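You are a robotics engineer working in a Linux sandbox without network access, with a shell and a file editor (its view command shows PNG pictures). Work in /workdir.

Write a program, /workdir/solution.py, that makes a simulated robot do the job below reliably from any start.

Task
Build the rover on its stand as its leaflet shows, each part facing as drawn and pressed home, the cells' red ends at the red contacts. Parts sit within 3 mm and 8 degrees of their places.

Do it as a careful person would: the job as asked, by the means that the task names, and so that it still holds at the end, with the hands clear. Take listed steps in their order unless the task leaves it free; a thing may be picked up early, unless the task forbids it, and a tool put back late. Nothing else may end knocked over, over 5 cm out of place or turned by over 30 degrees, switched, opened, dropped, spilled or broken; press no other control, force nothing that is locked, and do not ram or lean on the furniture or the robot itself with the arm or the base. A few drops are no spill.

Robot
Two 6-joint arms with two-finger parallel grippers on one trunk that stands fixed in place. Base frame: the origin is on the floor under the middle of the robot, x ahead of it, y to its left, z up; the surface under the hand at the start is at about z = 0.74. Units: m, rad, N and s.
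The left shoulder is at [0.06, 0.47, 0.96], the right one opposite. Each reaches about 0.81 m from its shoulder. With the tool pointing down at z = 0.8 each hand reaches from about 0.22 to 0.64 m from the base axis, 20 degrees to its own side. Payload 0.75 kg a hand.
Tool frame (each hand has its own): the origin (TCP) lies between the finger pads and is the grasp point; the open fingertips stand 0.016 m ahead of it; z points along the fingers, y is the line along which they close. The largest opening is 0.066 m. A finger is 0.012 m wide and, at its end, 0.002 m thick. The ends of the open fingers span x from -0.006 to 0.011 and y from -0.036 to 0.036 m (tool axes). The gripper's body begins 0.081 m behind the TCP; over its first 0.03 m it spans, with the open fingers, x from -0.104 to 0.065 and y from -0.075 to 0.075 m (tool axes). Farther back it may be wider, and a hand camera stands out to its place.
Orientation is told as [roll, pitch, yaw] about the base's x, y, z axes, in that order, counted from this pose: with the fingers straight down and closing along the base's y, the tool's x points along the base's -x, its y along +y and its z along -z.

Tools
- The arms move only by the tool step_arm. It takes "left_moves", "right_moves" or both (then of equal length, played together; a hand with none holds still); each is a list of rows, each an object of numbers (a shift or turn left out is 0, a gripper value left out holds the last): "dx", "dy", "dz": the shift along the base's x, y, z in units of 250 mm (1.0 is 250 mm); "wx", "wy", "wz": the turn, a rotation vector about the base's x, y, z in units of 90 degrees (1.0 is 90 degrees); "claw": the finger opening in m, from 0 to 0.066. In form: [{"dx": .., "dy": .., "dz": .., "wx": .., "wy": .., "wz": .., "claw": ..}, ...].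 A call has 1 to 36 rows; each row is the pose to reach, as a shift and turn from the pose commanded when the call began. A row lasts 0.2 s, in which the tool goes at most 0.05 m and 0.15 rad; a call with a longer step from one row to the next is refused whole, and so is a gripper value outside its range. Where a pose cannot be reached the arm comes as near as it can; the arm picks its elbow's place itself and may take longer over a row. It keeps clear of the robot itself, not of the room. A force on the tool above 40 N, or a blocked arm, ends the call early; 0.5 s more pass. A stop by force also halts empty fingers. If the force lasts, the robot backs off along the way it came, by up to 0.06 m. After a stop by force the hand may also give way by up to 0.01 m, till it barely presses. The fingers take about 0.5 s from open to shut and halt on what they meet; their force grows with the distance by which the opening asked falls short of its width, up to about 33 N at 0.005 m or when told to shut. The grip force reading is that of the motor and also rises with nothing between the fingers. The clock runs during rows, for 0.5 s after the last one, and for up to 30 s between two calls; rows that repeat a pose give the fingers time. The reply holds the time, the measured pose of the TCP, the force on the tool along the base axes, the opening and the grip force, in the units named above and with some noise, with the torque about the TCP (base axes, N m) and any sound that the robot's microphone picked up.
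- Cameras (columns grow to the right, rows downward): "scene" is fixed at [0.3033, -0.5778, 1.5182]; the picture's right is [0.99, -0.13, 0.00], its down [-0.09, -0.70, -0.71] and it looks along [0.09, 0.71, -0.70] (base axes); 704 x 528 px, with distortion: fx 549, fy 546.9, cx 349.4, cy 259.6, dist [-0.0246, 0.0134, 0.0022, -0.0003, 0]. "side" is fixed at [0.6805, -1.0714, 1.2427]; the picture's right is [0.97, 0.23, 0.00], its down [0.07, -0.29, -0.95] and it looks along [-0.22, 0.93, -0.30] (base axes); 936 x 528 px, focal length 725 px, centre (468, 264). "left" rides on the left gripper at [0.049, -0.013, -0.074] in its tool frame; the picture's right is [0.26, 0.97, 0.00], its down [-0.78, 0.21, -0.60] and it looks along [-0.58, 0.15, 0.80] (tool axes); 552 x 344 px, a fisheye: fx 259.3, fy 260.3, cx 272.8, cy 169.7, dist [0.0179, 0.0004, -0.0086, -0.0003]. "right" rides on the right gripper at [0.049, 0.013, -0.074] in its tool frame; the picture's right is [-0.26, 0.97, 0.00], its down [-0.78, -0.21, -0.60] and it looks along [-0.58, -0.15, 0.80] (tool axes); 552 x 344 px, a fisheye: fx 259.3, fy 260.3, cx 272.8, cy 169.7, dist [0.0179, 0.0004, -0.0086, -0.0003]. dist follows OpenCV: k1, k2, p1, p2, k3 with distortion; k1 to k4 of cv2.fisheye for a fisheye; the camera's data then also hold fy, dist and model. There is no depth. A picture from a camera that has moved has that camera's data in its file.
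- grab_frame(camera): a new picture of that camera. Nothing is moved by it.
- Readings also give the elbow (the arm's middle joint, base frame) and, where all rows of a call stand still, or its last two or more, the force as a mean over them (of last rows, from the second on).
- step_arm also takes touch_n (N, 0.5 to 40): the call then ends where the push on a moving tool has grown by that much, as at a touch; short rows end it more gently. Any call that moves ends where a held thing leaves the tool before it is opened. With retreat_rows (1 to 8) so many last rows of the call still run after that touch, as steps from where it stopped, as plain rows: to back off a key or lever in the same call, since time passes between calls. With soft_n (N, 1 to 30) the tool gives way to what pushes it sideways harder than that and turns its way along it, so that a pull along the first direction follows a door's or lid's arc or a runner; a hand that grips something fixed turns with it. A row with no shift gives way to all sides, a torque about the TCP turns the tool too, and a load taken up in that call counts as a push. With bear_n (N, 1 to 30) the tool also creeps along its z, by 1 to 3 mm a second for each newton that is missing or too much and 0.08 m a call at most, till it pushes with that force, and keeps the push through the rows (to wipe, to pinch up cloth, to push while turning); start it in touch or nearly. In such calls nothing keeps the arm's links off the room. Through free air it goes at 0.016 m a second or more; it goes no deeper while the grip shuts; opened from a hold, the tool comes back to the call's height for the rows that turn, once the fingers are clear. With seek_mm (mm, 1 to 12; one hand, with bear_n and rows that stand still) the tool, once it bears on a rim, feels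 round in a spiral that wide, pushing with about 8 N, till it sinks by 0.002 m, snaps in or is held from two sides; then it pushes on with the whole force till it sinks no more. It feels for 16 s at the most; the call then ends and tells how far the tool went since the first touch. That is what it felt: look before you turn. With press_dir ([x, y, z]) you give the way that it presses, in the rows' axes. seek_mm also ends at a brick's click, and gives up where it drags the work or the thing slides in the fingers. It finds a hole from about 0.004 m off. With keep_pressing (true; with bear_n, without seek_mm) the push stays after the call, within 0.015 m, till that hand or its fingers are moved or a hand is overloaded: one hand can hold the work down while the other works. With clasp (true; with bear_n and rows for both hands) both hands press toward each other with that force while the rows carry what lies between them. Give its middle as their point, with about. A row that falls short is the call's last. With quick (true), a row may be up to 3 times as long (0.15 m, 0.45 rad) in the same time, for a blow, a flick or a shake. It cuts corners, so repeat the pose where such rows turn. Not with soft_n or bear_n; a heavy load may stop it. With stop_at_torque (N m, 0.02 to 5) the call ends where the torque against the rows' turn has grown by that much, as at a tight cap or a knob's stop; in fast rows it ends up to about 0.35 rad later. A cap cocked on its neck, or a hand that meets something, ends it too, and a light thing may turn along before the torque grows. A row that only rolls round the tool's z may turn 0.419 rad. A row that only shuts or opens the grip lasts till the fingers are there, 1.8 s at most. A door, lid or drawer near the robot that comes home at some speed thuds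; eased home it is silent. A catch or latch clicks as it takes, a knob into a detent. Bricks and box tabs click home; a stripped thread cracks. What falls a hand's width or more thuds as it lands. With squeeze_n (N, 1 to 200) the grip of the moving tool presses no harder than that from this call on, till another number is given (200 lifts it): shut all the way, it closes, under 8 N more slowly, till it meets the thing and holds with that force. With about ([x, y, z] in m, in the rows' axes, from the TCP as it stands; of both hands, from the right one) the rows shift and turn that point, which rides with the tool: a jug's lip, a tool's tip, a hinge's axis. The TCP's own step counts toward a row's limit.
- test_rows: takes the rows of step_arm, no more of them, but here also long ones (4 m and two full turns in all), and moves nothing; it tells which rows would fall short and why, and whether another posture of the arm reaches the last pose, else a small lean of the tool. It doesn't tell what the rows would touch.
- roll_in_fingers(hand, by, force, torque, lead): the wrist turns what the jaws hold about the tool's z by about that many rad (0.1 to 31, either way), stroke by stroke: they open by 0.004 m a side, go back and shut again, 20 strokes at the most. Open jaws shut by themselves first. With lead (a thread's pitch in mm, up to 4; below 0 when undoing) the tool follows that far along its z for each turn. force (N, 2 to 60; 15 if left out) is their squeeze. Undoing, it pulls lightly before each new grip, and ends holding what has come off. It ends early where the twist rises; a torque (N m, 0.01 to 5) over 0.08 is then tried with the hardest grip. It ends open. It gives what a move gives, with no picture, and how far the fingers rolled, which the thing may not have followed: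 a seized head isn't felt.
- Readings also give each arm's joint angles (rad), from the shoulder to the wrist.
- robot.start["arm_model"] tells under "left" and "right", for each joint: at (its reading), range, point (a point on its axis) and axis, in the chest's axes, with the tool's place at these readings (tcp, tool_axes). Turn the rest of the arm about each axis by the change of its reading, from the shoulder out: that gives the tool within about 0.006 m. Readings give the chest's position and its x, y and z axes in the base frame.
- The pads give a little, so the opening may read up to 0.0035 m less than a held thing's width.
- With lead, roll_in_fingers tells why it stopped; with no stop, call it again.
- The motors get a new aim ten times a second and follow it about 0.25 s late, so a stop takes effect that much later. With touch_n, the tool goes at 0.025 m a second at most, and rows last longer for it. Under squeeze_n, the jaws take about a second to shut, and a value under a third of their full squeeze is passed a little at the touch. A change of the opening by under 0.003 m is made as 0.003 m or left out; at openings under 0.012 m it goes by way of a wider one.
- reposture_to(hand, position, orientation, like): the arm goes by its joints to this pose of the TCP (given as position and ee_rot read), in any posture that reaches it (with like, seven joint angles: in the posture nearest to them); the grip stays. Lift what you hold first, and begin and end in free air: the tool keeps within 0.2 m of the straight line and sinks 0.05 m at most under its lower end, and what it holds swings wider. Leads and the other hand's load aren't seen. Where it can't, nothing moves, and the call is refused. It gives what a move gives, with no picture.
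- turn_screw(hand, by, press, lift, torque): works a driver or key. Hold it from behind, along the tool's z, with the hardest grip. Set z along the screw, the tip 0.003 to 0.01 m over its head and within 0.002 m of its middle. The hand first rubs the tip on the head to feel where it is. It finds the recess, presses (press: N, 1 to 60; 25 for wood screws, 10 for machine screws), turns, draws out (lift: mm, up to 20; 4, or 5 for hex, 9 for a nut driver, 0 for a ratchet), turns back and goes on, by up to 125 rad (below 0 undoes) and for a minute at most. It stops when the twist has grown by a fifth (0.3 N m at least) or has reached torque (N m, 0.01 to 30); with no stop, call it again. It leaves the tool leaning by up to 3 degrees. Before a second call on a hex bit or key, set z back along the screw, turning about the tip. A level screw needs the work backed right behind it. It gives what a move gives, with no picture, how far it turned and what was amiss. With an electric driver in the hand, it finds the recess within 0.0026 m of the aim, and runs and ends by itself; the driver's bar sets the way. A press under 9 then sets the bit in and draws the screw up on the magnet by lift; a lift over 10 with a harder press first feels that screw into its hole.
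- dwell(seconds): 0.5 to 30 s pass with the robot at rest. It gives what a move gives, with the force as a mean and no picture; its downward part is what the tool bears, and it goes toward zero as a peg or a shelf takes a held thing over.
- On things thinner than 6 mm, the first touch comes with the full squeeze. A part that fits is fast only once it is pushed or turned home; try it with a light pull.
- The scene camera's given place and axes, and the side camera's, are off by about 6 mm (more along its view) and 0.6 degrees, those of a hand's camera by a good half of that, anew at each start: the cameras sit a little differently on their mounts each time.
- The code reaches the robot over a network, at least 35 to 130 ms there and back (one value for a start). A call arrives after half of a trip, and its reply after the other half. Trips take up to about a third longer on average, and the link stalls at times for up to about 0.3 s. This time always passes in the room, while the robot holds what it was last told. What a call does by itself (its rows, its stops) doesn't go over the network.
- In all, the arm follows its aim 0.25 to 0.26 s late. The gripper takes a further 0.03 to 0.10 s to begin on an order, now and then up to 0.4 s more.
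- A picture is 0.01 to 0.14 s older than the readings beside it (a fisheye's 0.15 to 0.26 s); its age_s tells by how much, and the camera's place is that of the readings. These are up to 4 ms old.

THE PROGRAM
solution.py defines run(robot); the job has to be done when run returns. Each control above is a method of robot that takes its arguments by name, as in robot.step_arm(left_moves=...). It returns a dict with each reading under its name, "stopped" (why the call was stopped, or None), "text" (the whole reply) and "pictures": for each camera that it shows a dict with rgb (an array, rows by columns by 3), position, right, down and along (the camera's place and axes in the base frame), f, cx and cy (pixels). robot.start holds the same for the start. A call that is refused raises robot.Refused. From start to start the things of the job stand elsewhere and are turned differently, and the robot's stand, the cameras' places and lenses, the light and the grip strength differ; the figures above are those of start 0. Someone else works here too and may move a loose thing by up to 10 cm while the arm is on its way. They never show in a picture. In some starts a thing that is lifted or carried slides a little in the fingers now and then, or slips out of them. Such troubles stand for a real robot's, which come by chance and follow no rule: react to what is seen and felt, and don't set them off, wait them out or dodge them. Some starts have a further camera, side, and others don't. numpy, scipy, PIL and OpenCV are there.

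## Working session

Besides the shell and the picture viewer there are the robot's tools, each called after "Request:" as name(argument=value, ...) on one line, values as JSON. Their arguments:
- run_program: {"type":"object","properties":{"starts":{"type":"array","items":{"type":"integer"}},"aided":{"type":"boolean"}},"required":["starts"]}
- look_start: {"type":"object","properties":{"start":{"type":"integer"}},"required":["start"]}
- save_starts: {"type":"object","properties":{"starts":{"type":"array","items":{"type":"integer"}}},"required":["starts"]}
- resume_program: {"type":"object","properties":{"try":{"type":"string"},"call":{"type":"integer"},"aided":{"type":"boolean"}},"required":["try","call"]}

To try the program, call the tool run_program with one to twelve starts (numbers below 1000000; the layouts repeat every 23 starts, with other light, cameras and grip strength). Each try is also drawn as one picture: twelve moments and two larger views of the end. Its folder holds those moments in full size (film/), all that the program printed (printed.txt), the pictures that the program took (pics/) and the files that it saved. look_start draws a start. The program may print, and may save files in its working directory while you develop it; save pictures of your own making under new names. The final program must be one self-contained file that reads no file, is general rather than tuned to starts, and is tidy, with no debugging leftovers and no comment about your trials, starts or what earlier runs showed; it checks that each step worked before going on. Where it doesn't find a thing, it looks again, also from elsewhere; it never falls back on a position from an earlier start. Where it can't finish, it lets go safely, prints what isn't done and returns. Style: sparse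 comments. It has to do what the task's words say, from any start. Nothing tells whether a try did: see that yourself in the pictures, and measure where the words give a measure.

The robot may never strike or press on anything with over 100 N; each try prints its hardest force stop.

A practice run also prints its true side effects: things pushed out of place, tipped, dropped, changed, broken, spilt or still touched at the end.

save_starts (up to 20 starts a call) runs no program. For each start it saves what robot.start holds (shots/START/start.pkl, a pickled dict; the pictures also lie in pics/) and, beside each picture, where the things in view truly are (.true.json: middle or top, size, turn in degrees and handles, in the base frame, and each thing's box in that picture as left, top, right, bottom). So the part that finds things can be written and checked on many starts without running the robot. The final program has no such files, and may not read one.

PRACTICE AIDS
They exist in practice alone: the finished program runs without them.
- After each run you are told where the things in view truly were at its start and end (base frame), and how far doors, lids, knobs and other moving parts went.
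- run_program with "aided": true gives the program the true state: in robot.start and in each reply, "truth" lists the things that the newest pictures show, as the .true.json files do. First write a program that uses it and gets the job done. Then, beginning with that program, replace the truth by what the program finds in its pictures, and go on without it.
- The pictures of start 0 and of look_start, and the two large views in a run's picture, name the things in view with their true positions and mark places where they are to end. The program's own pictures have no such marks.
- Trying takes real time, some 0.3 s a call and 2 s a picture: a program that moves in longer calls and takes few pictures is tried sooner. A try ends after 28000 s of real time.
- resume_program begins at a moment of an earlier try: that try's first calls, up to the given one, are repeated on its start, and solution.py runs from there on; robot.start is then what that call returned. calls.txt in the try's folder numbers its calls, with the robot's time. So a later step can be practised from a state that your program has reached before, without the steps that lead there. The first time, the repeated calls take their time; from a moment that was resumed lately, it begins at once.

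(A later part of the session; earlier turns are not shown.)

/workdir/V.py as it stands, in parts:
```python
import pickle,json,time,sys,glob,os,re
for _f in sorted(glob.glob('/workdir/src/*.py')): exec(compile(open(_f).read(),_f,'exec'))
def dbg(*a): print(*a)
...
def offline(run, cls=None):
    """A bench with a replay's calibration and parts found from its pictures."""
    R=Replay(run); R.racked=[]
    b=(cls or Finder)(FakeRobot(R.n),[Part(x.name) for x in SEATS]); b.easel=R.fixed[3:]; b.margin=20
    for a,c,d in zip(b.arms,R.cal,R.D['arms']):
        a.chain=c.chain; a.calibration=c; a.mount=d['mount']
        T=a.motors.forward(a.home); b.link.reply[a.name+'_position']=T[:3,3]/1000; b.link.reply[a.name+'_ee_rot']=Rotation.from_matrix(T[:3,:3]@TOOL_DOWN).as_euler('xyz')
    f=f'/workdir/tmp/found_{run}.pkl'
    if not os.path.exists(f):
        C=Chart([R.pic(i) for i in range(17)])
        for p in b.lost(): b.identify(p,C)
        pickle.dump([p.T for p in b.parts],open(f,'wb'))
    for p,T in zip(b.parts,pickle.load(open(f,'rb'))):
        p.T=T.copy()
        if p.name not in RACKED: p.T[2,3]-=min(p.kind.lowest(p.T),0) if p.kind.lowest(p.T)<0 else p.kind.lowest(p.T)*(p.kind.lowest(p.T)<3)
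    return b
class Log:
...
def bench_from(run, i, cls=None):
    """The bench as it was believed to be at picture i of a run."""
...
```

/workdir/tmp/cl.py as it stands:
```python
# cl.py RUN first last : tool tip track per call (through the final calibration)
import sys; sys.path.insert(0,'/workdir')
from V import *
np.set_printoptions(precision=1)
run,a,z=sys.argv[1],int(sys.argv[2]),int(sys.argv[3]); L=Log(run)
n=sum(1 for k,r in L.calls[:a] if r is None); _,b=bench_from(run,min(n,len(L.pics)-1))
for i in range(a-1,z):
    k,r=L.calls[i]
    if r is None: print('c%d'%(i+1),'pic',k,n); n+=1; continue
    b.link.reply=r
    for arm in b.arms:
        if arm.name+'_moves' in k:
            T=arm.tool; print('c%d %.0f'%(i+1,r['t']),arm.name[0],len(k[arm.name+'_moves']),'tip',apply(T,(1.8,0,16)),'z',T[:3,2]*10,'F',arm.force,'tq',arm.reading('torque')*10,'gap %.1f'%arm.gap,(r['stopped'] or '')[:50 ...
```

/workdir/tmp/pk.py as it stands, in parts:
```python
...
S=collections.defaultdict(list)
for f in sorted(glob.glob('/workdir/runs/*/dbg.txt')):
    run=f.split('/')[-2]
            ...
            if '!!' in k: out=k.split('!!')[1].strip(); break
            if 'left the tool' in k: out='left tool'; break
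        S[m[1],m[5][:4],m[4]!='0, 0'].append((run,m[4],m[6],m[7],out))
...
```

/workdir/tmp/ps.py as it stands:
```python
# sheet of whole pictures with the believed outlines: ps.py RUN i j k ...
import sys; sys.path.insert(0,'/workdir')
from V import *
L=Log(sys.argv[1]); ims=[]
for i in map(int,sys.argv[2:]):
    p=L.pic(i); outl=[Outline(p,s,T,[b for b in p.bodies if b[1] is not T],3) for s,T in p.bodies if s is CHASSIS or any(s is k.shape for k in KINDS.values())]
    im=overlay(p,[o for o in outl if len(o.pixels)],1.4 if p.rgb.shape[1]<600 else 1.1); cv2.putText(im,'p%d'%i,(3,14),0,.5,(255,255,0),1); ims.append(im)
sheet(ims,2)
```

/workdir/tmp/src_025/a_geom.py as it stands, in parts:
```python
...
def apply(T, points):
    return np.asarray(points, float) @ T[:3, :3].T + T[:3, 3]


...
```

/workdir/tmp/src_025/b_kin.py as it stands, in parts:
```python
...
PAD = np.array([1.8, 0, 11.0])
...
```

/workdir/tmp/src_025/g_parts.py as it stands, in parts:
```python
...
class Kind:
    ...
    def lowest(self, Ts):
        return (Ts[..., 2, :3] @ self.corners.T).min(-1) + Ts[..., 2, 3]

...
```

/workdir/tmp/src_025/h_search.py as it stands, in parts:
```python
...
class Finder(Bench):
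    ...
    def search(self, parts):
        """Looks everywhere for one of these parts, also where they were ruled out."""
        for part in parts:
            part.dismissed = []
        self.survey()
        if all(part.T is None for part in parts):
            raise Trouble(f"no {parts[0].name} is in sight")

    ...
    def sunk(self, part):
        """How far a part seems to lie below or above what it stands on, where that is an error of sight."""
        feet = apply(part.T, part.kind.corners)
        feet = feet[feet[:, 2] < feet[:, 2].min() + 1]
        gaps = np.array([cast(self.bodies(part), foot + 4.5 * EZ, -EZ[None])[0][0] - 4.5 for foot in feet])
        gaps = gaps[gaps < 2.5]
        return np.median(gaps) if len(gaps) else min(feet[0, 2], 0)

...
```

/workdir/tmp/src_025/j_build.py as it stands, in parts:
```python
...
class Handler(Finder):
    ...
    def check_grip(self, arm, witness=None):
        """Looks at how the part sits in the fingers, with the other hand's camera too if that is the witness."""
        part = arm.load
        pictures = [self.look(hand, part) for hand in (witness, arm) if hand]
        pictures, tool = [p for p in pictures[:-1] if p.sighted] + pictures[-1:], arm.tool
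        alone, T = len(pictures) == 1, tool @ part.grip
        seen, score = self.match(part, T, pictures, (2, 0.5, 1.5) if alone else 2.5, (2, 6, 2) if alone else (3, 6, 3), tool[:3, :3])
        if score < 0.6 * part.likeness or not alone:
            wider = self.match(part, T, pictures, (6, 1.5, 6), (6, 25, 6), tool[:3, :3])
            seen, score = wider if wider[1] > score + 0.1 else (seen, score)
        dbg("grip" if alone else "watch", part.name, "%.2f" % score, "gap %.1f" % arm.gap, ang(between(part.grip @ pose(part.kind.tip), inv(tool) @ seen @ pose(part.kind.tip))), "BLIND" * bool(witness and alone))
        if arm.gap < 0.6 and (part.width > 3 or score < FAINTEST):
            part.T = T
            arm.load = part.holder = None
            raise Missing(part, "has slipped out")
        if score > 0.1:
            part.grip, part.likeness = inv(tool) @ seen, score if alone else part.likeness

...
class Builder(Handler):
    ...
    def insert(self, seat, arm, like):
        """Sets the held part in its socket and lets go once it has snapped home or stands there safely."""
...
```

```bash
cd /workdir; cat > tmp/sl.py <<'E'
import sys,glob,re; sys.path.insert(0,'/workdir')
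from V import *
np.set_printoptions(precision=0,suppress=True)
for f in sorted(glob.glob('/workdir/runs/*/dbg.txt')):
    run=f.split('/')[-2]
    if int(run[:3])<16: continue
    T=[re.sub(' +',' ',l).strip() for l in open(f)]
    idx=[i for i,l in enumerate(T) if 'left the tool' in l]
    if not idx: continue
    try: L=Log(run)
    except Exception as e: print(run,'no log'); continue
    for i in idx:
        c=int(T[i].split()[1][1:]); hand='left' if 'left hand' in T[i] else 'right'
        name=next((re.search('!! the (.*) has slipped',l)[1] for l in T[i:i+8] if 'has slipped' in l),None)
        last=next(l for l in T[i::-1] if ' closed ' in l)
        name=name or re.search(r'closed (\D*) \[',last)[1]
        nxt=next((l for l in T[i:] if re.search('(identify|examine) '+name,l) and 'examine' in l),'')
        good=[l for l in T[i:i+60] if 'identify '+name in l]
        sp=max(good,key=lambda l: float(re.findall(r'\[ ?(\S+)',l)[1].strip(']')),default='')
        n=sum(1 for k,r in L.calls[:c] if r is None)
        try:
            _,b=bench_from(run,min(n,len(L.pics)-1))
        except Exception as e: print(run,'nobench',e); continue
        arm=b.arms[hand=='right']; b.link.reply=L.calls[c-1][1]; Tt=arm.tool
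        k=L.calls[c-1][0]
        print(run[:11],'t',T[i].split()[0],name,last.split('gap')[1][:13],'tip',apply(Tt,PAD),'z',Tt[:3,2]*10,'y',Tt[:3,1]*10,'thud'*('thud' in T[i]),'->',sp.split(name)[-1][:34])
E
OMP_NUM_THREADS=1 python tmp/sl.py
```

```text
016_start17 t 169 cell  17.0 of 18.0 tip [-117.  163.   48.] z [  1.  -0. -10.] y [-10.  -0.  -1.]  ->  [-116. 156. 15.] [1.3 1.3] 3
016_start2 t 175 cell  16.8 of 18.0 tip [23. -3. 95.] z [  2.  -0. -10.] y [10. -0.  2.]  ->  [28. 12. 66.] [1.1 1.1] 3
016_start5 t 1012 mast  32.9 of 34.0 tip [-154. -249.  197.] z [-5.  8. -4.] y [2. 5. 8.] thud ->  [-180. -164. 5.] [0.5 0.3] 3
017_start11 t 137 fuse  18.5 of 20.0 tip [-55. -60. 215.] z [ 1. -9. -3.] y [-9.  1. -4.] thud ->  [-16. -36. 66.] [0. 0.] 3
018_start1 t 1423 range sensor  40.9 of 45.0 tip [-111.  217.  149.] z [ -1. -10.  -2.] y [10. -0. -1.]  ->  [-128. 175.2 15. ] [0.7 0.4] 3
018_start17 t 358 fuse  19.0 of 20.0 tip [-127. -174.  200.] z [ 8. -5. -4.] y [ 1.  8. -6.] thud ->  [-124. -0.2 15. ] [1. 0.8] 2
018_start2 t 393 fuse  17.9 of 19.0 tip [-85. 323. 321.] z [ 4. -6. -7.] y [ 4.  8. -4.] thud ->  [-148. 316. 5.] [0.8 0.8] 2
018_start2 t 1094 motor board  38.9 of 40.0 tip [-25. 305. 173.] z [-1. -9. -5.] y [-10.   1.  -1.] thud ->  [-28.8 356.7 5. ] [1.7 1.7] 2
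019_start18 t 518 computer  29.4 of 30.4 tip [203. 329.  40.] z [  2.   2. -10.] y [ 7. -8.  0.]  ->  [241.5 360.1 5. ] [2.3 2.2] 3
019_start32 t 993 motor board  8.1 of 8.6 3 tip [-139.  253.  343.] z [-1. -8. -6.] y [-8.  4. -4.] thud ->  [32. 93.5 30. ] [0.3 0.2] 2
019_start32 t 1480 mast  33.0 of 34.0 tip [-147.   47.   52.] z [-2. -6. -8.] y [-10.   2.   0.]  ->  [-160. -5.3 5. ] [1. 0.9] 2
019_start32 t 1564 mast  32.8 of 34.0 tip [-29. 129. 185.] z [ 8.  4. -5.] y [-6.  8. -2.] thud ->  [-74.2 78.3 5. ] [0.9 0.6] 2
019_start32 t 1833 mast  33.0 of 34.0 tip [-161.  -31.   43.] z [ 1. -6. -8.] y [10. -0.  1.]  ->  [-172. -118. 5.] [0.9 0.8] 2
019_start32 t 2162 mast  33.4 of 34.0 tip [-170. -139.   42.] z [-2. -7. -7.] y [10. -2. -1.]  ->  [-172. -164.7 5. ] [0.7 0.5] 2
019_start32 t 2458 wheel  53.0 of 55.4 tip [-46. -94.  43.] z [-5.  7. -5.] y [ 7. -0. -7.]  ->  [ -92. -121.9 5. ] [1.8 1.8] 2
019_start36 t 1302 scanner  40.0 of 42.0 tip [ -29. -266.  110.] z [ 3.  0. -9.] y [4. 9. 1.]  ->  [ -84. -260.3 5. ] [0.6 0.6] 2
019_start36 t 1344 scanner  40.3 of 42.0 tip [ -46. -261.   66.] z [ -3.   1. -10.] y [ 8.  6. -1.]  ->  [ -84. -260.3 5. ] [0.6 0.6] 2
019_start36 t 1872 mast  13.3 of 13.2 tip [ -67. -328.  357.] z [ 5.  7. -5.] y [ 7. -0.  7.] thud ->  [-108. -525.4 15. ] [0.7 0.6] 2
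022_start60 t 342 fuse  18.9 of 20.0 tip [-117.   63.  125.] z [-2. -9. -3.] y [-2.  3. -9.] thud ->  [-184. -53.7 5. ] [1.4 1.4] 2
025_start70 t 630 bumper  11.0 of 12.0 tip [-124. -416.  240.] z [ -0.   1. -10.] y [5. 8. 0.] thud ->  [-132. -436. 5.] [1.5 1.5] 3
025_start70 t 1936 mast  32.9 of 34.0 tip [127. 181. 139.] z [ 1. -7. -7.] y [10.  2. -1.] thud ->  [150.4 190.2 5. ] [0.5 0.4] 3
025_start70 t 2543 wheel  53.8 of 55.4 tip [ 92. 306.  63.] z [-0. -9. -5.] y [10. -0. -1.]  ->  [ 87.9 334.4 30. ] [1.7 1.6] 3
025_start71 t 227 cell  16.9 of 18.0 tip [-73. 103.  95.] z [  1.  -1. -10.] y [-10.   0.  -1.]  ->  [-44. 166.7 5. ] [1.3 1.3] 2
025_start71 t 577 fuse  18.9 of 20.0 tip [  36. -181.  121.] z [  1.   1. -10.] y [ 1. 10.  1.]  ->  [ 35.1 -249.2 5. ] [1.8 1.8] 3
025_start71 t 656 fuse  17.8 of 19.0 tip [-37.  81. 120.] z [  2.   1. -10.] y [3. 9. 1.]  ->  [-60. 93.2 5. ] [1.8 1.8] 3
025_start74 t 521 computer  9.1 of 9.2 3 tip [ 10. 228.  86.] z [  0.  -0. -10.] y [-1. 10. -0.]  ->  [ 15.6 282. 5. ] [2.4 1.6] 3
025_start78 t 314 bumper  10.8 of 12.0 tip [-101. -358.  116.] z [-4.  4. -8.] y [ 9. -0. -5.]  ->  [-104. -308.2 5. ] [1.7 1.7] 3
025_start78 t 910 motor board  8.2 of 8.6 3 tip [-120.  161.  115.] z [-5. -7. -5.] y [-8.  5.  1.] thud ->  [-68. 3.6 66. ] [0.1 0. ] 2
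025_start78 t 1429 mast  32.9 of 34.0 tip [-160.  -47.   58.] z [ 1. -6. -8.] y [-10.  -1.  -0.]  ->  [-164. -131.8 5. ] [0.9 0.8] 3
```

```bash
cd /workdir; sed -E 's/np\.float64\(([0-9.]{1,4})[0-9e-]*\)/\1/g; s/ +/ /g' runs/025_start81/dbg.txt | awk '$1>250 && $1<1250' | grep -v -E "eyes|lift" | cut -c1-170 | head -150
```

```text
 255 c148 p45 pick fuse left cost 18.9 (0, 0) 20.0 [-1. 0. 0.] [ 3.6 -0. 10. ] sunk -0.3 
 272 c161 p46 closed fuse [-0.9 -0.5] gap 19.0 of 20.0 10.0
 273 c163 p47 grip fuse 1.84 gap 19.0 [-0.2 -0.1 0.6 -1. 2.7 0.2] 
 273 c163 p47 next fuse left [('finish', inf), ('hand_over', 16.7), ('set_down', 15.2)]
 281 c166 p48 grip fuse 1.63 gap 19.0 [-0.3 0. 0.2 0.1 -0.9 -0. ] 
 294 c177 p50 examine fuse [1.6 1.5 1.5] [1.29] (1.87, 0.05)
 294 c177 p50 lies fuse 221.6 91.3 0
 300 c178 p50 pick fuse right cost 10.1 (0, 0) 20.0 [-1. 0. 0.] [ 3.6 -0. 10. ] sunk 0.3 
 314 c188 p51 closed fuse [ 2.2 -0.2] gap 19.0 of 20.0 9.7
 315 c190 p52 grip fuse 1.35 gap 19.0 [-1.7 -0.2 -0.5 -0.4 1.3 0.8] 
 315 c190 p52 next fuse right [('finish', inf), ('hand_over', 10.2)]
 325 c193 p53 grip fuse 1.84 gap 19.0 [ 1.5 -0.1 1.1 0.1 -0.1 -0.2] 
 344 c204 p54 closed fuse [0.9 0.2] gap 18.0 of 19.0 33.2
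 352 c209 p55 grip fuse 0.86 gap 18.0 [-0.5 0. 0.4 -0.1 -0.6 0.2] 
 352 c209 p55 next fuse left [('finish', 0.8)]
 356 c211 p56 grip fuse 0.69 gap 17.8 [ 0.2 0. 0.1 0.2 -0.7 -0.3] 
 362 c215 p58 watch fuse 0.47 gap 17.8 [-1.3 -0.2 0.1 -0.3 -3.2 0.2] 
 364 c218 p60 watch fuse 0.39 gap 17.8 [-0.7 -0.8 -0.7 0.2 -2.7 0.1] 
 366 c221 p62 watch fuse 0.52 gap 17.8 [-0.2 -1.2 -0.1 0.3 -0.7 0.2] 
 366 c221 p62 peck fuse 0
 374 c228 p62 feel [0. 1. 6.3] push 6.4 [-3.3 4. 6.7]
 375 c229 p62 feel [0.2 1. 6.3] push 7.5 [-2.1 2.6 7.8]
 379 c230 p62 feel [-0.1 1. 6.2] push 7.0 [-0.9 0.7 7.3]
 383 c231 p62 feel [-0.1 1.1 6.3] push 7.3 [ 3.3 -1.2 7.6]
 386 c232 p62 feel [-1.8 1.1 5.1] push 4.6 [-4.5 3.2 4.9]
 390 c233 p62 feel [-1.5 1.5 3.8] push 8.1 [-1.8 1.6 8.4]
 392 c234 p62 press [-0.4 -0.1 -1.4] push 12.5 [-1.1 0.8 12.8] 0
 393 c235 p62 press [-0.4 -0.1 -1.6] push 17.9 [ 2. -0.8 18.2] 0
 394 c236 p62 press [-0.4 -0.1 -1.8] push 21.5 [-1.1 -0.7 21.8] 0
 396 c237 p62 press [-0.3 -0.1 -1.9] push 29.8 [ 0.7 -0.3 30.1] 0
 399 c238 p62 press [-0.4 -0.1 -1.8] push 23.6 [ 0.3 0.5 23.9] 0
 401 c239 p62 press [-0.4 -0. -1.9] push 28.2 [-0.2 0.6 28.5] 0
 404 c240 p62 press [-0.2 0. -1.8] push 32.9 [-3.7 2.1 33.2] 0
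 410 c245 p63 slid -0.5
 410 c246 p64 watch fuse 0.55 gap 17.8 [-0.5 0. -0.4 -0.1 -2.4 -0.2] 
 410 c246 p64 unsnapped fuse [-2.6 1.9 2.9 0.9 2.4 -0.1]
 415 c251 p66 watch fuse 0.52 gap 17.8 [-0.2 -1. 0.5 0.1 0.3 -0.1] 
 415 c251 p66 peck fuse 1
 423 c258 p66 feel [3.3 0.9 6.4] push 3.7 [0.6 2.8 5.5]
 424 c259 p66 feel [1.7 2.2 1.9] push 8.5 [ 1.7 1. 10.3]
 426 c260 p66 press [ 0.1 -0.1 -0. ] push 10.4 [ 1.1 -1.6 12.2] 0
 427 c261 p66 press [ 0.1 -0.1 -0.1] push 16.5 [-0.1 1.2 18.3] 0
 428 c262 p66 press [ 0.2 -0.2 -0.2] push 21.3 [-1.7 1.5 23.1] 0
 430 c263 p66 press [ 0.2 -0. -0.3] push 26.5 [-0.5 -1.1 28.3] 0
 433 c264 p66 press [ 0.2 -0.1 -0.5] push 32.8 [ 0.1 -1.4 34.6] 0
 435 c265 p66 press [ 0.3 -0.2 -0.3] push 29.1 [-1.6 0.9 30.9] 0
 438 c266 p66 press [ 0.2 -0.2 -0.4] push 31.6 [ 0.9 -0.8 33.4] 0
 442 c270 p67 slid -0.4
 442 c271 p68 watch fuse 0.60 gap 17.8 [ 1. 0. 0.2 -0.2 2.6 -0.2] 
 442 c271 p68 unsnapped fuse [ 3.2 2.1 2.8 0.6 -3.1 0.1]
 448 c276 p70 watch fuse 0.50 gap 17.8 [-1.4 0.4 -1.1 -0.2 -4.8 0.6] 
 451 c279 p72 watch fuse 0.55 gap 17.8 [ 2.3 1. 1.6 -0.7 7.7 -0.2] 
 454 c282 p74 watch fuse 0.51 gap 17.8 [-0.4 -0.5 0.2 0.6 -0.7 -0.3] 
 454 c282 p74 peck fuse 2
 458 c285 p74 feel [0.9 1.1 6. ] push 3.6 [-2.4 2.7 5.7]
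 459 c286 p74 feel [1. 1.1 5.9] push 6.6 [0.5 1.8 8.7]
 463 c287 p74 feel [0.9 0.9 5.8] push 8.2 [ 2.3 -1.1 10.3]
 466 c288 p74 feel [0.8 0.9 5.8] push 7.6 [ 2.4 -1.2 9.7]
 470 c289 p74 feel [0.7 0.8 5.9] push 1.8 [1.2 0.8 3.9]
 474 c290 p74 feel [1. 0.7 5.7] push 9.7 [-0.8 0.7 11.8]
 476 c294 p76 watch fuse 0.53 gap 17.8 [-1.2 -0.1 0.2 -0. -2.8 -0.2] 
 476 c294 p76 unsnapped fuse [ 0.5 0.2 5.2 0.7 2.3 -0.6]
 479 c295 p76 !! the fuse doesn't go in
 479 c296 p77 grip fuse 0.48 gap 17.8 [ 0.6 -0.4 -1.6 -1.2 -0.8 -0.2] 
 479 c296 p77 next fuse left [('finish', 4.7)]
 484 c299 p78 grip fuse 0.44 gap 17.8 [-0.3 -0. -0.5 0.1 -1.6 -0.2] 
 490 c303 p80 watch fuse 0.29 gap 17.8 [ 0.8 -1.1 -0.6 -0.2 1.2 -0.2] 
 490 c303 p80 peck fuse 0
 504 c317 p80 feel [ 2.5 -0.1 8.4] push 5.1 [1.5 4.2 9.8]
 505 c318 p80 feel [ 2.6 -0.1 8.3] push 4.0 [-0.8 2.5 8.7]
 509 c319 p80 feel [3.4 1.4 7.9] push 5.3 [ 1.4 1.5 10. ]
 513 c320 p80 feel [4. 4.7 2.5] push 0.8 [ 4.6 -1.3 5.5]
 521 c324 p82 watch fuse 0.72 gap 17.8 [0. 1. 2. 0.1 2.6 0.1] 
 521 c324 p82 unsnapped fuse [ 5.4 3.8 0.9 0.5 -3. 0.4]
 527 c329 p84 watch fuse 0.49 gap 17.8 [-1. -0.4 0.5 -0.2 -1.6 0.1] 
 527 c329 p84 peck fuse 1
 536 c337 p84 feel [0.3 0.8 7.1] push 4.1 [-1.3 2.9 3.6]
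 537 c338 p84 feel [0.8 0.5 6.6] push 4.6 [ 0.7 -1.3 4.1]
 541 c339 p84 feel [1.5 0.5 6. ] push 8.5 [1.1 3.1 8. ]
 545 c340 p84 feel [3. 7.6 2.1] push 2.9 [ 1.5 -0.2 2.4]
 555 c345 p86 watch fuse 0.43 gap 17.8 [-0.2 -0.4 -1.1 0. -2. -0. ] 
 555 c345 p86 unsnapped fuse [3.6 8.1 3.3 0.2 2.2 0.6]
 560 c350 p88 watch fuse 0.47 gap 17.8 [ 0.8 -0. 1. -1. 3.4 0.2] 
 562 c353 p90 watch fuse 0.50 gap 17.8 [ 0.7 0.5 -0.5 -0.2 1.3 0.1] 
 562 c353 p90 peck fuse 2
 566 c356 p90 feel [ 1.8 0.3 10.2] push 4.6 [-1.5 2.1 4.6]
 568 c357 p90 feel [2.2 0.3 9.7] push 7.4 [1.4 0. 7.4]
 571 c358 p90 feel [2.2 0.4 9.7] push 4.0 [0.1 3.7 4. ]
 575 c359 p90 feel [2.6 4.1 3.2] push 4.5 [2.7 0.1 4.5]
 580 c364 p92 watch fuse 0.72 gap 17.8 [-0.1 0.6 0.7 0.9 0.5 -0.5] 
 580 c364 p92 unsnapped fuse [ 4.2 3.3 3. 0.5 -0.3 2. ]
 583 c365 p92 !! the fuse doesn't go in
 583 c366 p93 grip fuse 0.56 gap 17.8 [ 0.2 0. -0.2 0.1 0.2 -0.3] 
 594 c370 p94 grip fuse 0.58 gap 17.8 [-0.2 0. -0. 0.5 -0.2 -1. ] 
 608 c378 p96 examine fuse [1.9 1.9 1.9] [1.36] (6.80, 0.03)
 608 c378 p96 lies fuse 378.0 111.6 0
 608 c378 p96 pick fuse left cost 2.4 (0, 0) 19.0 [ 0.7 0. -0.7] [ 0. 0. 15.] sunk 0.9 
 627 c392 p97 !! the fingers can't get round the fuse
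 632 c396 p99 examine fuse [1.9 1.9 1.8] [1.22] (1.12, 0.04)
 632 c396 p99 lies fuse 377.8 113.5 0
 632 c396 p99 pick fuse left cost 6.3 (0, 0) 19.0 [-0.7 0. -0.7] [ 0.8 -0. 15.8] sunk 0.7 
 644 c404 p100 !! the fingers can't get round the fuse
 648 c408 p102 examine fuse [1.8 1.8 1.7] [1.17] (1.45, 0.06)
 648 c408 p102 lies fuse 378.0 114.0 0
 648 c408 p102 pick fuse left cost 8.2 (0, 0) 19.0 [-0.5 0. -0.9] [ 1.2 -0. 17.1] sunk 0.9 
 667 c419 p103 !! the fingers can't get round the fuse
 675 c423 p105 examine fuse [1.9 1.9 1.9] [1.36] (1.92, 0.06)
 675 c423 p105 lies fuse 377.6 111.8 0
 675 c423 p105 pick fuse left cost 9.5 (0, 0) 19.0 [ 0.7 0. -0.7] [ 0. 0. 15.] sunk 1.1 
 694 c436 p106 !! the fingers can't get round the fuse
 698 c440 p108 examine fuse [1.8 1.7 1.6] [1.02] (0.98, 0.05)
 698 c440 p108 lies fuse 378.3 113.1 0
 698 c440 p108 pick fuse left cost 11.7 (0, 0) 19.0 [-0.5 0. -0.9] [ 1.2 -0. 17.1] sunk 0.7 
 715 c450 p109 !! the fingers can't get round the fuse
 715 c450 p109 GAVE UP fuse the fingers can't get round the fuse
 725 c455 p111 examine lamp [1. 1. 1.] [0.61] (1.38, 0.00)
 725 c455 p111 lies lamp 220.3 1.0 0
 725 c455 p111 pick lamp right cost 0.9 (0, 0) 14.0 [-0.4 -0.2 -0.9] [ 0. 0. 17.] sunk -0.1 
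 736 c464 p112 closed lamp [-0.2 2. ] gap 12.2 of 14.0 32.9
 738 c466 p113 grip lamp 0.86 gap 12.2 [-1.1 -0.2 0.2 0.5 -3.3 -0.3] 
 738 c466 p113 next lamp right [('finish', 0.6)]
 744 c469 p114 grip lamp 0.71 gap 12.2 [ 0.9 0. -0.2 -0.6 3.3 0.4] 
 751 c473 p116 watch lamp 0.65 gap 12.2 [ 0.2 0.4 -0.7 -0.5 -0.7 0.5] 
 751 c473 p116 peck lamp 0
 760 c481 p116 feel [0.2 0.3 1.5] push 3.7 [-1.7 -1.2 3. ]
 761 c482 p116 press [-0.1 0.1 -0.4] push 13.7 [-2.1 -5.2 13. ] 0
 761 c483 p116 ~ None heard: snap
 762 c483 p116 press [ 0.3 0.1 -0.9] push 17.1 [-1.9 -3.9 16.4] 1
 764 c485 p116 ~ None heard: pop
 769 c487 p117 slid 0.1
 769 c488 p118 watch lamp 0.61 gap 12.2 [ 0.2 -0.2 0.2 0.1 0.1 -0.5] 
 769 c488 p118 unsnapped lamp [ 0.5 0.8 2.1 -0.2 0.2 0.2]
 774 c493 p121 after lamp False 2 0.83 [-0.5 0.1 1.1] 0.8 w [6.8 7.4] rss 476
 786 c498 p123 examine lamp [0.6 0.6 0.6] [0.47] (1.32, 0.05)
 786 c498 p123 lies lamp 1.3 1.3 0
 789 c500 p124 touch left [-58.5 -30.8 80.7] [-0.1 0. -1. ] cost 0.1 gap 0.0
 795 c505 p124 press [-0.4 -0.9 -0.7] push 10.1 [ 0.2 -0.4 10.6] 0
 795 c506 p124 ~ None heard: snap
 797 c506 p124 press [-0.8 -1.1 -1.7] push 17.9 [ 0.8 -0.8 18.4] 1
 802 c511 p125 slid -0.2
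 802 c511 p125 pressed home lamp True 1.3
 813 c516 p127 examine lamp [1. 1. 1.] [0.65] (2.86, 0.02)
 813 c516 p127 lies lamp 408.2 1.3 0
 813 c516 p127 pick lamp right cost 1.8 (0, 0) 14.0 [-0.2 0.7 -0.7] [ 0. 0. 17.] sunk 0.6 
 828 c526 p128 closed lamp [1.1 0.3] gap 12.5 of 14.0 33.1
 830 c528 p129 grip lamp 0.82 gap 12.5 [ 0.2 0. 0.1 -0.6 1.2 0.4] 
 830 c528 p129 next lamp right [('finish', 1.1)]
 836 c530 p130 grip lamp 0.90 gap 12.5 [-0.6 0. 0.3 -0.1 -2.4 0.1] 
 840 c534 p132 watch lamp 0.78 gap 12.5 [ 0.6 0.2 -1. -0.1 0.8 0.1] 
 840 c534 p132 peck lamp 0
```

```bash
cd /workdir; python tmp/cl.py 025_start81 381 393 | cut -c1-170; python tmp/cl.py 025_start81 443 450 | cut -c1-170; awk '$1>=618 && $1<=628' runs/025_start81/steps.txt | cut -c1-160;  python tmp/ps.py 025_start81 95 96 97 109
```

```text
c381 pic left 98
c382 616 l 4 tip [  9.  352.7  10. ] z [ 1.2 -6.5 -7.5] F [-1.8 -0.6  1.5] tq [-0.5  0.2 -0.5] gap 27.8 
c383 617 l 2 tip [  9.6 349.2   7.7] z [ 1.1 -6.5 -7.5] F [-1.6 -1.   0.3] tq [-0.1  0.3 -0.2] gap 27.8 
c384 618 l 2 tip [ 10.2 349.1   4.9] z [ 1.1 -6.5 -7.5] F [-0.8  0.3  1.9] tq [-0.3  0.3 -0.4] gap 27.8 
c385 619 l 2 tip [  9.2 346.5   5.7] z [ 1.1 -6.6 -7.5] F [0.1 0.  1.3] tq [ 0.5 -0.3  0.4] gap 27.8 
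c386 620 l 2 tip [  8.7 347.5   4.1] z [ 1.1 -6.5 -7.5] F [0.6 1.4 1.6] tq [-0.7  0.3  0. ] gap 27.8 
c387 621 l 2 tip [  8.7 347.6   4.1] z [ 1.1 -6.5 -7.5] F [2.4 1.6 2.8] tq [-0.5 -0.7 -0.7] gap 28.1 
c388 622 l 2 tip [  9.  347.2   4.3] z [ 1.1 -6.5 -7.5] F [-0.3  0.8  0.3] tq [ 0.9 -0.2  0.5] gap 27.8 
c389 623 l 2 tip [  9.1 347.3   4.1] z [ 1.1 -6.5 -7.5] F [-1.   2.4  3.6] tq [ 0.  -0.1 -0.3] gap 27.6 
c390 624 l 2 tip [  9.2 347.4   4. ] z [ 1.1 -6.5 -7.5] F [-2.4  3.5  7.5] tq [-0.4 -0.5 -0.1] gap 27.4 
c391 625 l 3 tip [  9.2 347.4   4. ] z [ 1.1 -6.5 -7.5] F [-3.2  3.8  7.7] tq [-0.4 -0.4 -0.1] gap 27.4 
c392 627 l 6 tip [  6.8 370.9  30. ] z [ 1.2 -6.5 -7.5] F [-0.5 -0.8 -0.8] tq [0.4 0.  0.7] gap 27.8 
c393 628 l 2 tip [  4.5 363.9  34.3] z [ 2.1 -5.9 -7.8] F [ 2.3  1.  -0.7] tq [-0.4  0.2 -0.5] gap 66.0 
c443 pic left 110
c444 708 l 4 tip [  6.7 355.8   9.3] z [ 1.4 -8.4 -5.2] F [0.1 0.6 1.3] tq [-0.4  0.1 -0.4] gap 27.8 
c445 710 l 2 tip [  8.4 352.5   8.6] z [ 1.4 -8.4 -5.2] F [-0.1  0.6  0.5] tq [-0.8  0.3 -0.4] gap 27.8 
c446 710 l 2 tip [  7.7 349.4   6.4] z [ 1.5 -8.5 -5.1] F [ 0.5  1.  -0.4] tq [-0.6  0.2 -0.4] gap 27.8 
c447 711 l 2 tip [  7.9 348.7   5.9] z [ 1.5 -8.5 -5.1] F [-1.9  0.9  4.3] tq [-0.2 -0.2  0.3] gap 27.8 
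c448 712 l 2 tip [  7.9 348.7   5.9] z [ 1.5 -8.5 -5.1] F [-2.   1.6  6.3] tq [ 0.1 -0.1 -0.4] gap 27.8 
c449 714 l 3 tip [  7.9 348.7   5.8] z [ 1.5 -8.5 -5.1] F [-3.5  1.9  6.6] tq [0.6 0.5 0.4] gap 27.8 
c450 715 l 6 tip [  2.8 378.2  24.4] z [ 1.5 -8.5 -5.1] F [-0.4 -0.5 -2.2] tq [ 0.3 -0.1  0.5] gap 27.8 
 618 c384 left left 8.9 aside [-1.6 -1.2  0.8] turn [ 0.   0.2 -0.1] push 0.0 F [-0.8  0.3  1.9] lag [ 5.2  8.   8.6  2.  -6.8  1.8]
 619 c385 left left 7.9 aside [-0.5  0.8 -0.7] turn [ 0.4 -0.   0.4] push -0.7 F [0.1 0.  1.3] lag [ 2.   7.8  9.7 -1.8  0.2  1.8]
 620 c386 left left 7.5 aside [ 0.  -0.5  0.5] turn [0.  0.  0.3] push 0.3 F [0.6 1.4 1.6] lag [2.2 7.3 9.8 0.9 0.5 3.2]
 621 c387 left left 7.5 aside [ 0.  -0.6  0.5] turn [-0.  -0.   0.2] push 1.2 F [2.4 1.6 2.8] lag [2.7 7.9 9.5 3.8 2.4 3.7]
 622 c388 left left 7.3 aside [-0.3 -0.3  0.2] turn [ 0.2 -0.1  0.1] push -0.9 F [-0.3  0.8  0.3] lag [ 3.8  6.  12.2  3.8 -0.7  2.2]
 623 c389 left left 7.3 aside [-0.3 -0.4  0.3] turn [ 0.1 -0.2 -0.1] push 2.7 F [-1.   2.4  3.6] lag [ 7.5  7.9 14.6  7.9 -6.9 -7.1]
 624 c390 left left 7.2 aside [-0.4 -0.6  0.4] turn [ 0.2 -0.  -0.1] push 6.5 F [-2.4  3.5  7.5] lag [ 12.5  10.2  16.4   8.1 -11.8  -5.8]
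```

View /workdir/tmp/a.png

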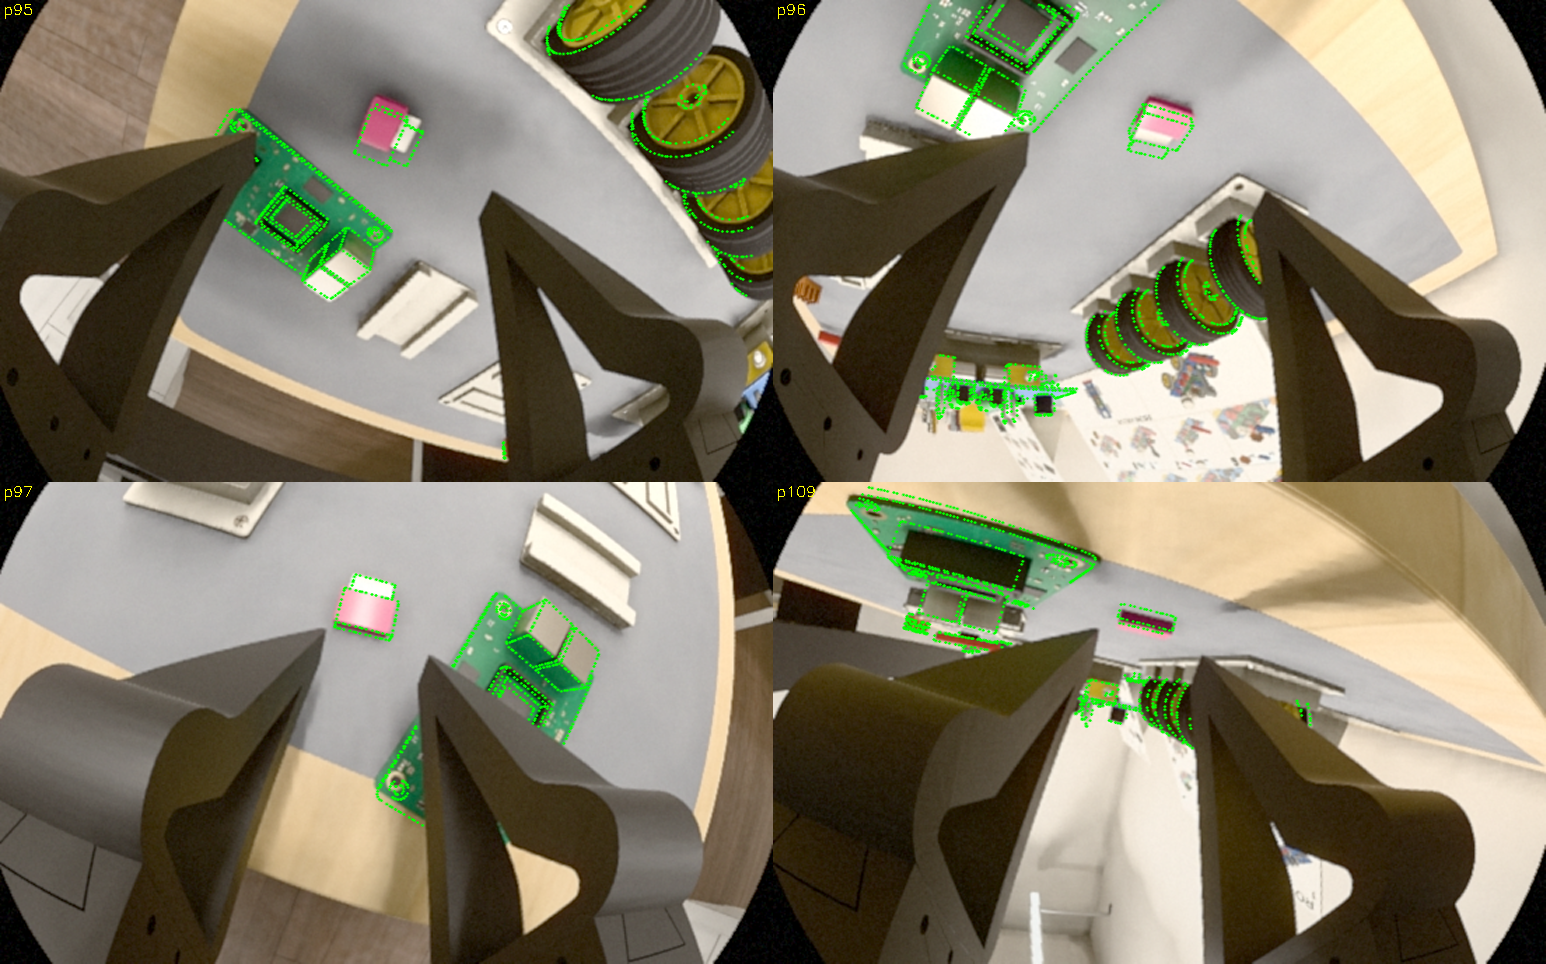

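```bash
cd /workdir; cat V.py | sed -n 1,200p | grep -n -A32 "^def bench_from"; grep -n -A14 "^def bench" src/c_models.py; sed -n 234,262p src/a_geom.py; cat > tmp/f81.py <<'E'
import sys; sys.path.insert(0,'/workdir')
from V import *
np.set_printoptions(precision=2,suppress=True)
L,b=bench_from('025_start81',98)
f=[p for p in b.parts if p.name=='fuse'][0]
print(f.T, f.middle, b.sunk(f), f.kind.lowest(f.T))
E
python tmp/f81.py
```

```text
91:def bench_from(run, i, cls=None):
92-    """The bench as it was believed to be at picture i of a run."""
93-    L=Log(run); e=L.pics[i]
94-    b=(cls or Builder)(FakeRobot(L.n%23),[Part(x.name) for x in SEATS]); b.margin=20; b.easel=list(zip((LEAFLET,LEAFLET_FOOT),e['easel'])); b.rover=e['rover']; b.scene_camera=e['scene']
95-    for k,(a,d) in enumerate(zip(b.arms,L.D['arms'])):
96-        a.chain=Chain(2*k-1,d['shoulder'],d['heading']); c=a.calibration=Calibration(a.chain); S=d['sightings']; c.add(*S[0]); c.sightings=list(S[:-1]); c.add(*S[-1]); c.add(*c.sightings.pop()); a.mount=d['mount']
97-        T=a.motors.forward(e['q'][k]); b.link.reply[a.name+'_position']=T[:3,3]/1000; b.link.reply[a.name+'_ee_rot']=Rotation.from_matrix(T[:3,:3]@TOOL_DOWN).as_euler('xyz'); b.link.reply[a.name+'_finger_gap']=e['gap'][k]/1000
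98-        a.aim=a.q-a.sag(a.q)
99-    a=b.arms[0]; R=rot(-a.chain.heading*EZ); origin=pose(a.motors.shoulder-R@a.chain.shoulder,R)
100-    b.walls.append((Shape([box("blind", (PEDESTAL[0] - 300, 0), (300, 620), (600, PEDESTAL[1]))], 100), inv(origin)))
101-    for p,s,(n,T,h,grip,seated) in zip(b.parts,SEATS,e['parts']):
102-        p.T,p.grip,p.seat=T,grip,s if seated else None
103-        if h: p.holder=b.arms[h=='right']; p.holder.load=p; p.width=p.holder.gap+1; p.likeness=1
104-    return L,b
105-def survey_pictures(run):
106-    """The bench at the first identification and the pictures taken until then, posed by the final calibration."""
107-    n=int(re.search(r'p(\d+) identify',open(f'/workdir/runs/{run}/dbg.txt').read()).group(1)); L,b=bench_from(run,n); P=[]
108-    for i,e in enumerate(L.pics[:n+1]):
109-        p=Picture(dict(e['data'],rgb=cv2.imdecode(e['jpg'],1))); k={'left':0,'right':1}.get(e['cam']); tools=[a.calibration.predict(q)[0] for a,q in zip(b.arms,e['q'])]
110-        p.hands=[x for g,t in zip(e['gap'],tools) for x in ((finger_shape(round(g) or -2),t),(PALM,t))]
111-        P.append(p.posed(b.scene_camera if k is None else tools[k]@b.arms[k].mount,b.bodies()+p.hands))
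112-    return L,b,P
113-def true_middles(L,name): return np.array([t['centre'] for t in truth0(L.n) if NAMES.get(t['name'])==name])*1000-L.c
50:def bench():
51-    return [box("mat", (112.5, 0), (304.5, 393.5), (-1.0, 0), corner=20.0),
52-            box("slate", (112.5, -846), (304.5, 393.5), (-1.0, 0), corner=20.0),
53-            box("wood", (150, -400), (367, 833), (-30, -1.0))]
54-
55-
56-def next_station():
57-    return [box("blind", (150, -730), (367, 230), (0, 120)), box("blind", (360, -750), (160, 220), (120, 280))]
58-
59-
60-def back_wall():
61-    return [box("paper", (540, 0), (10, 1500), (-700, 900))]
62-
63-
64-def leaflet():
def clearance(bodies, centres, radii, most=30.0):
    """Least room between (shape, pose) pairs and each set of spheres, told up to a limit."""
    least = np.full(len(centres), float(most))
    for group in (radii > 12, radii <= 12):
        sets = np.flatnonzero(least > -10)
        if not group.any() or not len(sets):
            continue
        points, reach = centres[sets][:, group].reshape(-1, 3), np.tile(radii[group], len(sets))
        room, low, high = np.full(len(points), float(most)), points.T.copy().min(1), points.T.copy().max(1)
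        for shape, T in bodies:
            middle, half = apply(T, shape.middle), np.abs(T[:3, :3]) @ shape.half
            if length(np.maximum(np.abs(np.clip(middle, low, high) - middle) - half, 0)) > most + radii[group].max():
                continue
            local = (points - T[:3, 3]) @ T[:3, :3]
            index = np.flatnonzero(length(np.maximum(np.abs(local - shape.middle) - shape.half, 0)) <= room.clip(0) + reach)
            if len(index):
                room[index] = np.minimum(room[index], shape.distance(local[index], most + reach[index].max()) - reach[index])
        least[sets] = np.minimum(least[sets], room.reshape(len(sets), -1).min(1))
    return least


def sphere_gap(centres, radii, others, sizes):
    """Least room between each set of spheres and one other set."""
    room = np.empty(len(centres))
    for k in range(0, len(centres), 100):
        a = centres[k:k + 100]
        squares = (a * a).sum(2)[..., None] - 2 * a @ others.T + (others * others).sum(1)
        room[k:k + 100] = ((np.sqrt(np.abs(squares)) - sizes).min(2) - radii).min(1)
    return room
[[ -0.01  -0.98  -0.18  11.87]
 [  0.07  -0.18   0.98 330.25]
 [ -1.    -0.01   0.07   1.9 ]
 [  0.     0.     0.     1.  ]] [ 10.04 340.05   2.64] 0.0 -0.15635664190257748
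```

```bash
cd /workdir; cat tmp/ms.py; python tmp/ms.py 025_start81 56 76; grep -n -A6 "^def fuse" src/c_models.py; grep -n -i "63.8\|fuse" src/c_models.py
```

```text
# sheet of match overlays: ms.py RUN first last
import sys,glob,cv2,numpy as np
fs=[f for f in sorted(glob.glob(f'/workdir/runs/{sys.argv[1]}/m/*.jpg')) if int(sys.argv[2])<=int(f.split('/')[-1][:3])<=int(sys.argv[3])]
ims=[cv2.imread(f) for f in fs][:24]; nc=6 if len(ims)>8 else 4
while len(ims)%nc: ims.append(ims[0]*0)
cv2.imwrite('/workdir/tmp/a.png',np.vstack([np.hstack(ims[i:i+nc]) for i in range(0,len(ims),nc)]))
82:def fuse():
83-    return [box("silver", (0, 0), (0.8, 7.3), (0, 7.0)),
84-            box("pink", (0, 0), (2.5, 9.5), (7.0, 20.0))]
85-
86-
87-def computer():
88-    solids = [box("green", (0, 0), (44.0, 28.0), (0, 1.6), corner=2.5),
82:def fuse():Traceback (most recent call last):
  File "/workdir/tmp/ms.py", line 6, in <module>
    cv2.imwrite('/workdir/tmp/a.png',np.vstack([np.hstack(ims[i:i+nc]) for i in range(0,len(ims),nc)]))
                                     ~~~~~~~~~^^^^^^^^^^^^^^^^^^^^^^^^^^^^^^^^^^^^^^^^^^^^^^^^^^^^^^^^
    return _nx.concatenate(arrs, 0, dtype=dtype, casting=casting)
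           ~~~~~~~~~~~~~~~^^^^^^^^^^^^^^^^^^^^^^^^^^^^^^^^^^^^^^^
ValueError: all the input array dimensions except for the concatenation axis must match exactly, but along dimension 1, the array at index 0 has size 2860 and the array at index 1 has size 3120
```

```bash
cd /workdir; cat > tmp/ms.py <<'E'
# sheet of match overlays: ms.py RUN first last
import sys,glob,cv2,numpy as np
fs=[f for f in sorted(glob.glob(f'/workdir/runs/{sys.argv[1]}/m/*.jpg')) if int(sys.argv[2])<=int(f.split('/')[-1][:3])<=int(sys.argv[3])]
ims=[]
for f in fs:
    im=cv2.imread(f); h=im.shape[0]; ims+=[im[:,k:k+h] for k in range(0,im.shape[1],h)]
ims=ims[:30]; nc=6 if len(ims)>8 else 4
while len(ims)%nc: ims.append(ims[0]*0)
cv2.imwrite('/workdir/tmp/a.png',np.vstack([np.hstack(ims[i:i+nc]) for i in range(0,len(ims),nc)]))
E
python tmp/ms.py 025_start81 56 76; grep -n -A22 "^def chassis" src/c_models.py
```

```text
9:def chassis():
10-    deck = 54.6
11-    solids = [box("blue", (0, 0), (110.0, 41.37), (51.80, deck), corner=2.0),
12-              box("black", (-55.55, 0), (9.00, 7.55), (deck, 68.45), 1.70),
13-              box("black", (-81.40, 0), (3.80, 7.50), (deck, 69.40), 1.40),
14-              box("black", (-104.25, 0), (5.30, 17.65), (deck, 63.05), 2.45),
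15-              box("black", (63.60, -28.80), (3.55, 9.80), (deck, 63.41), 2.30),
16-              rod("black", (86.60, 0), [(10.65, deck), (10.65, 77.50)], 7.30)]
17-    for side in (-1, 1):
18-        solids.append(rod("black", (-58.55, side * 30.75), [(6.80, deck), (6.80, 63.40)], 4.60))
19-        for x in (-30.70, 44.90):
20-            solids += [rod("white", (x, side * 21.90), [(2.90, deck), (2.90, 81.50)]),
21-                       rod("white", (x, side * 21.90), [(1.44, 81.50), (1.44, 85.40), (0.5, 87.40)])]
22-        for x in (-38.75, 52.90):
23-            solids.append(box("yellow", (x, side * 29.0), (17.60, 10.60), (30.00, 51.80)))
24-        for x in (-44.50, 59.00):
25-            solids += [rod("white", (x, 40.70), [(4.80, side * 39.6), (4.80, side * 46.70)], axis="y"),
26-                       rod("white", (x, 40.70), [(2.60, side * 46.70), (2.60, side * 57.90), (1.2, side * 60.60)], axis="y")]
27-    for x in (-9.80, 24.00):
28-        solids += [box("black", (x, 0), (12.35, 36.60), (deck, 56.50)),
29-                   box("black", (x, 34.80), (5.95, 1.90), (56.50, 72.30)),
30-                   box("red", (x, -34.80), (5.95, 1.90), (56.50, 72.30)),
31-                   box("red", (x, -24.80), (6.00, 7.00), (56.50, 56.8))]
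```

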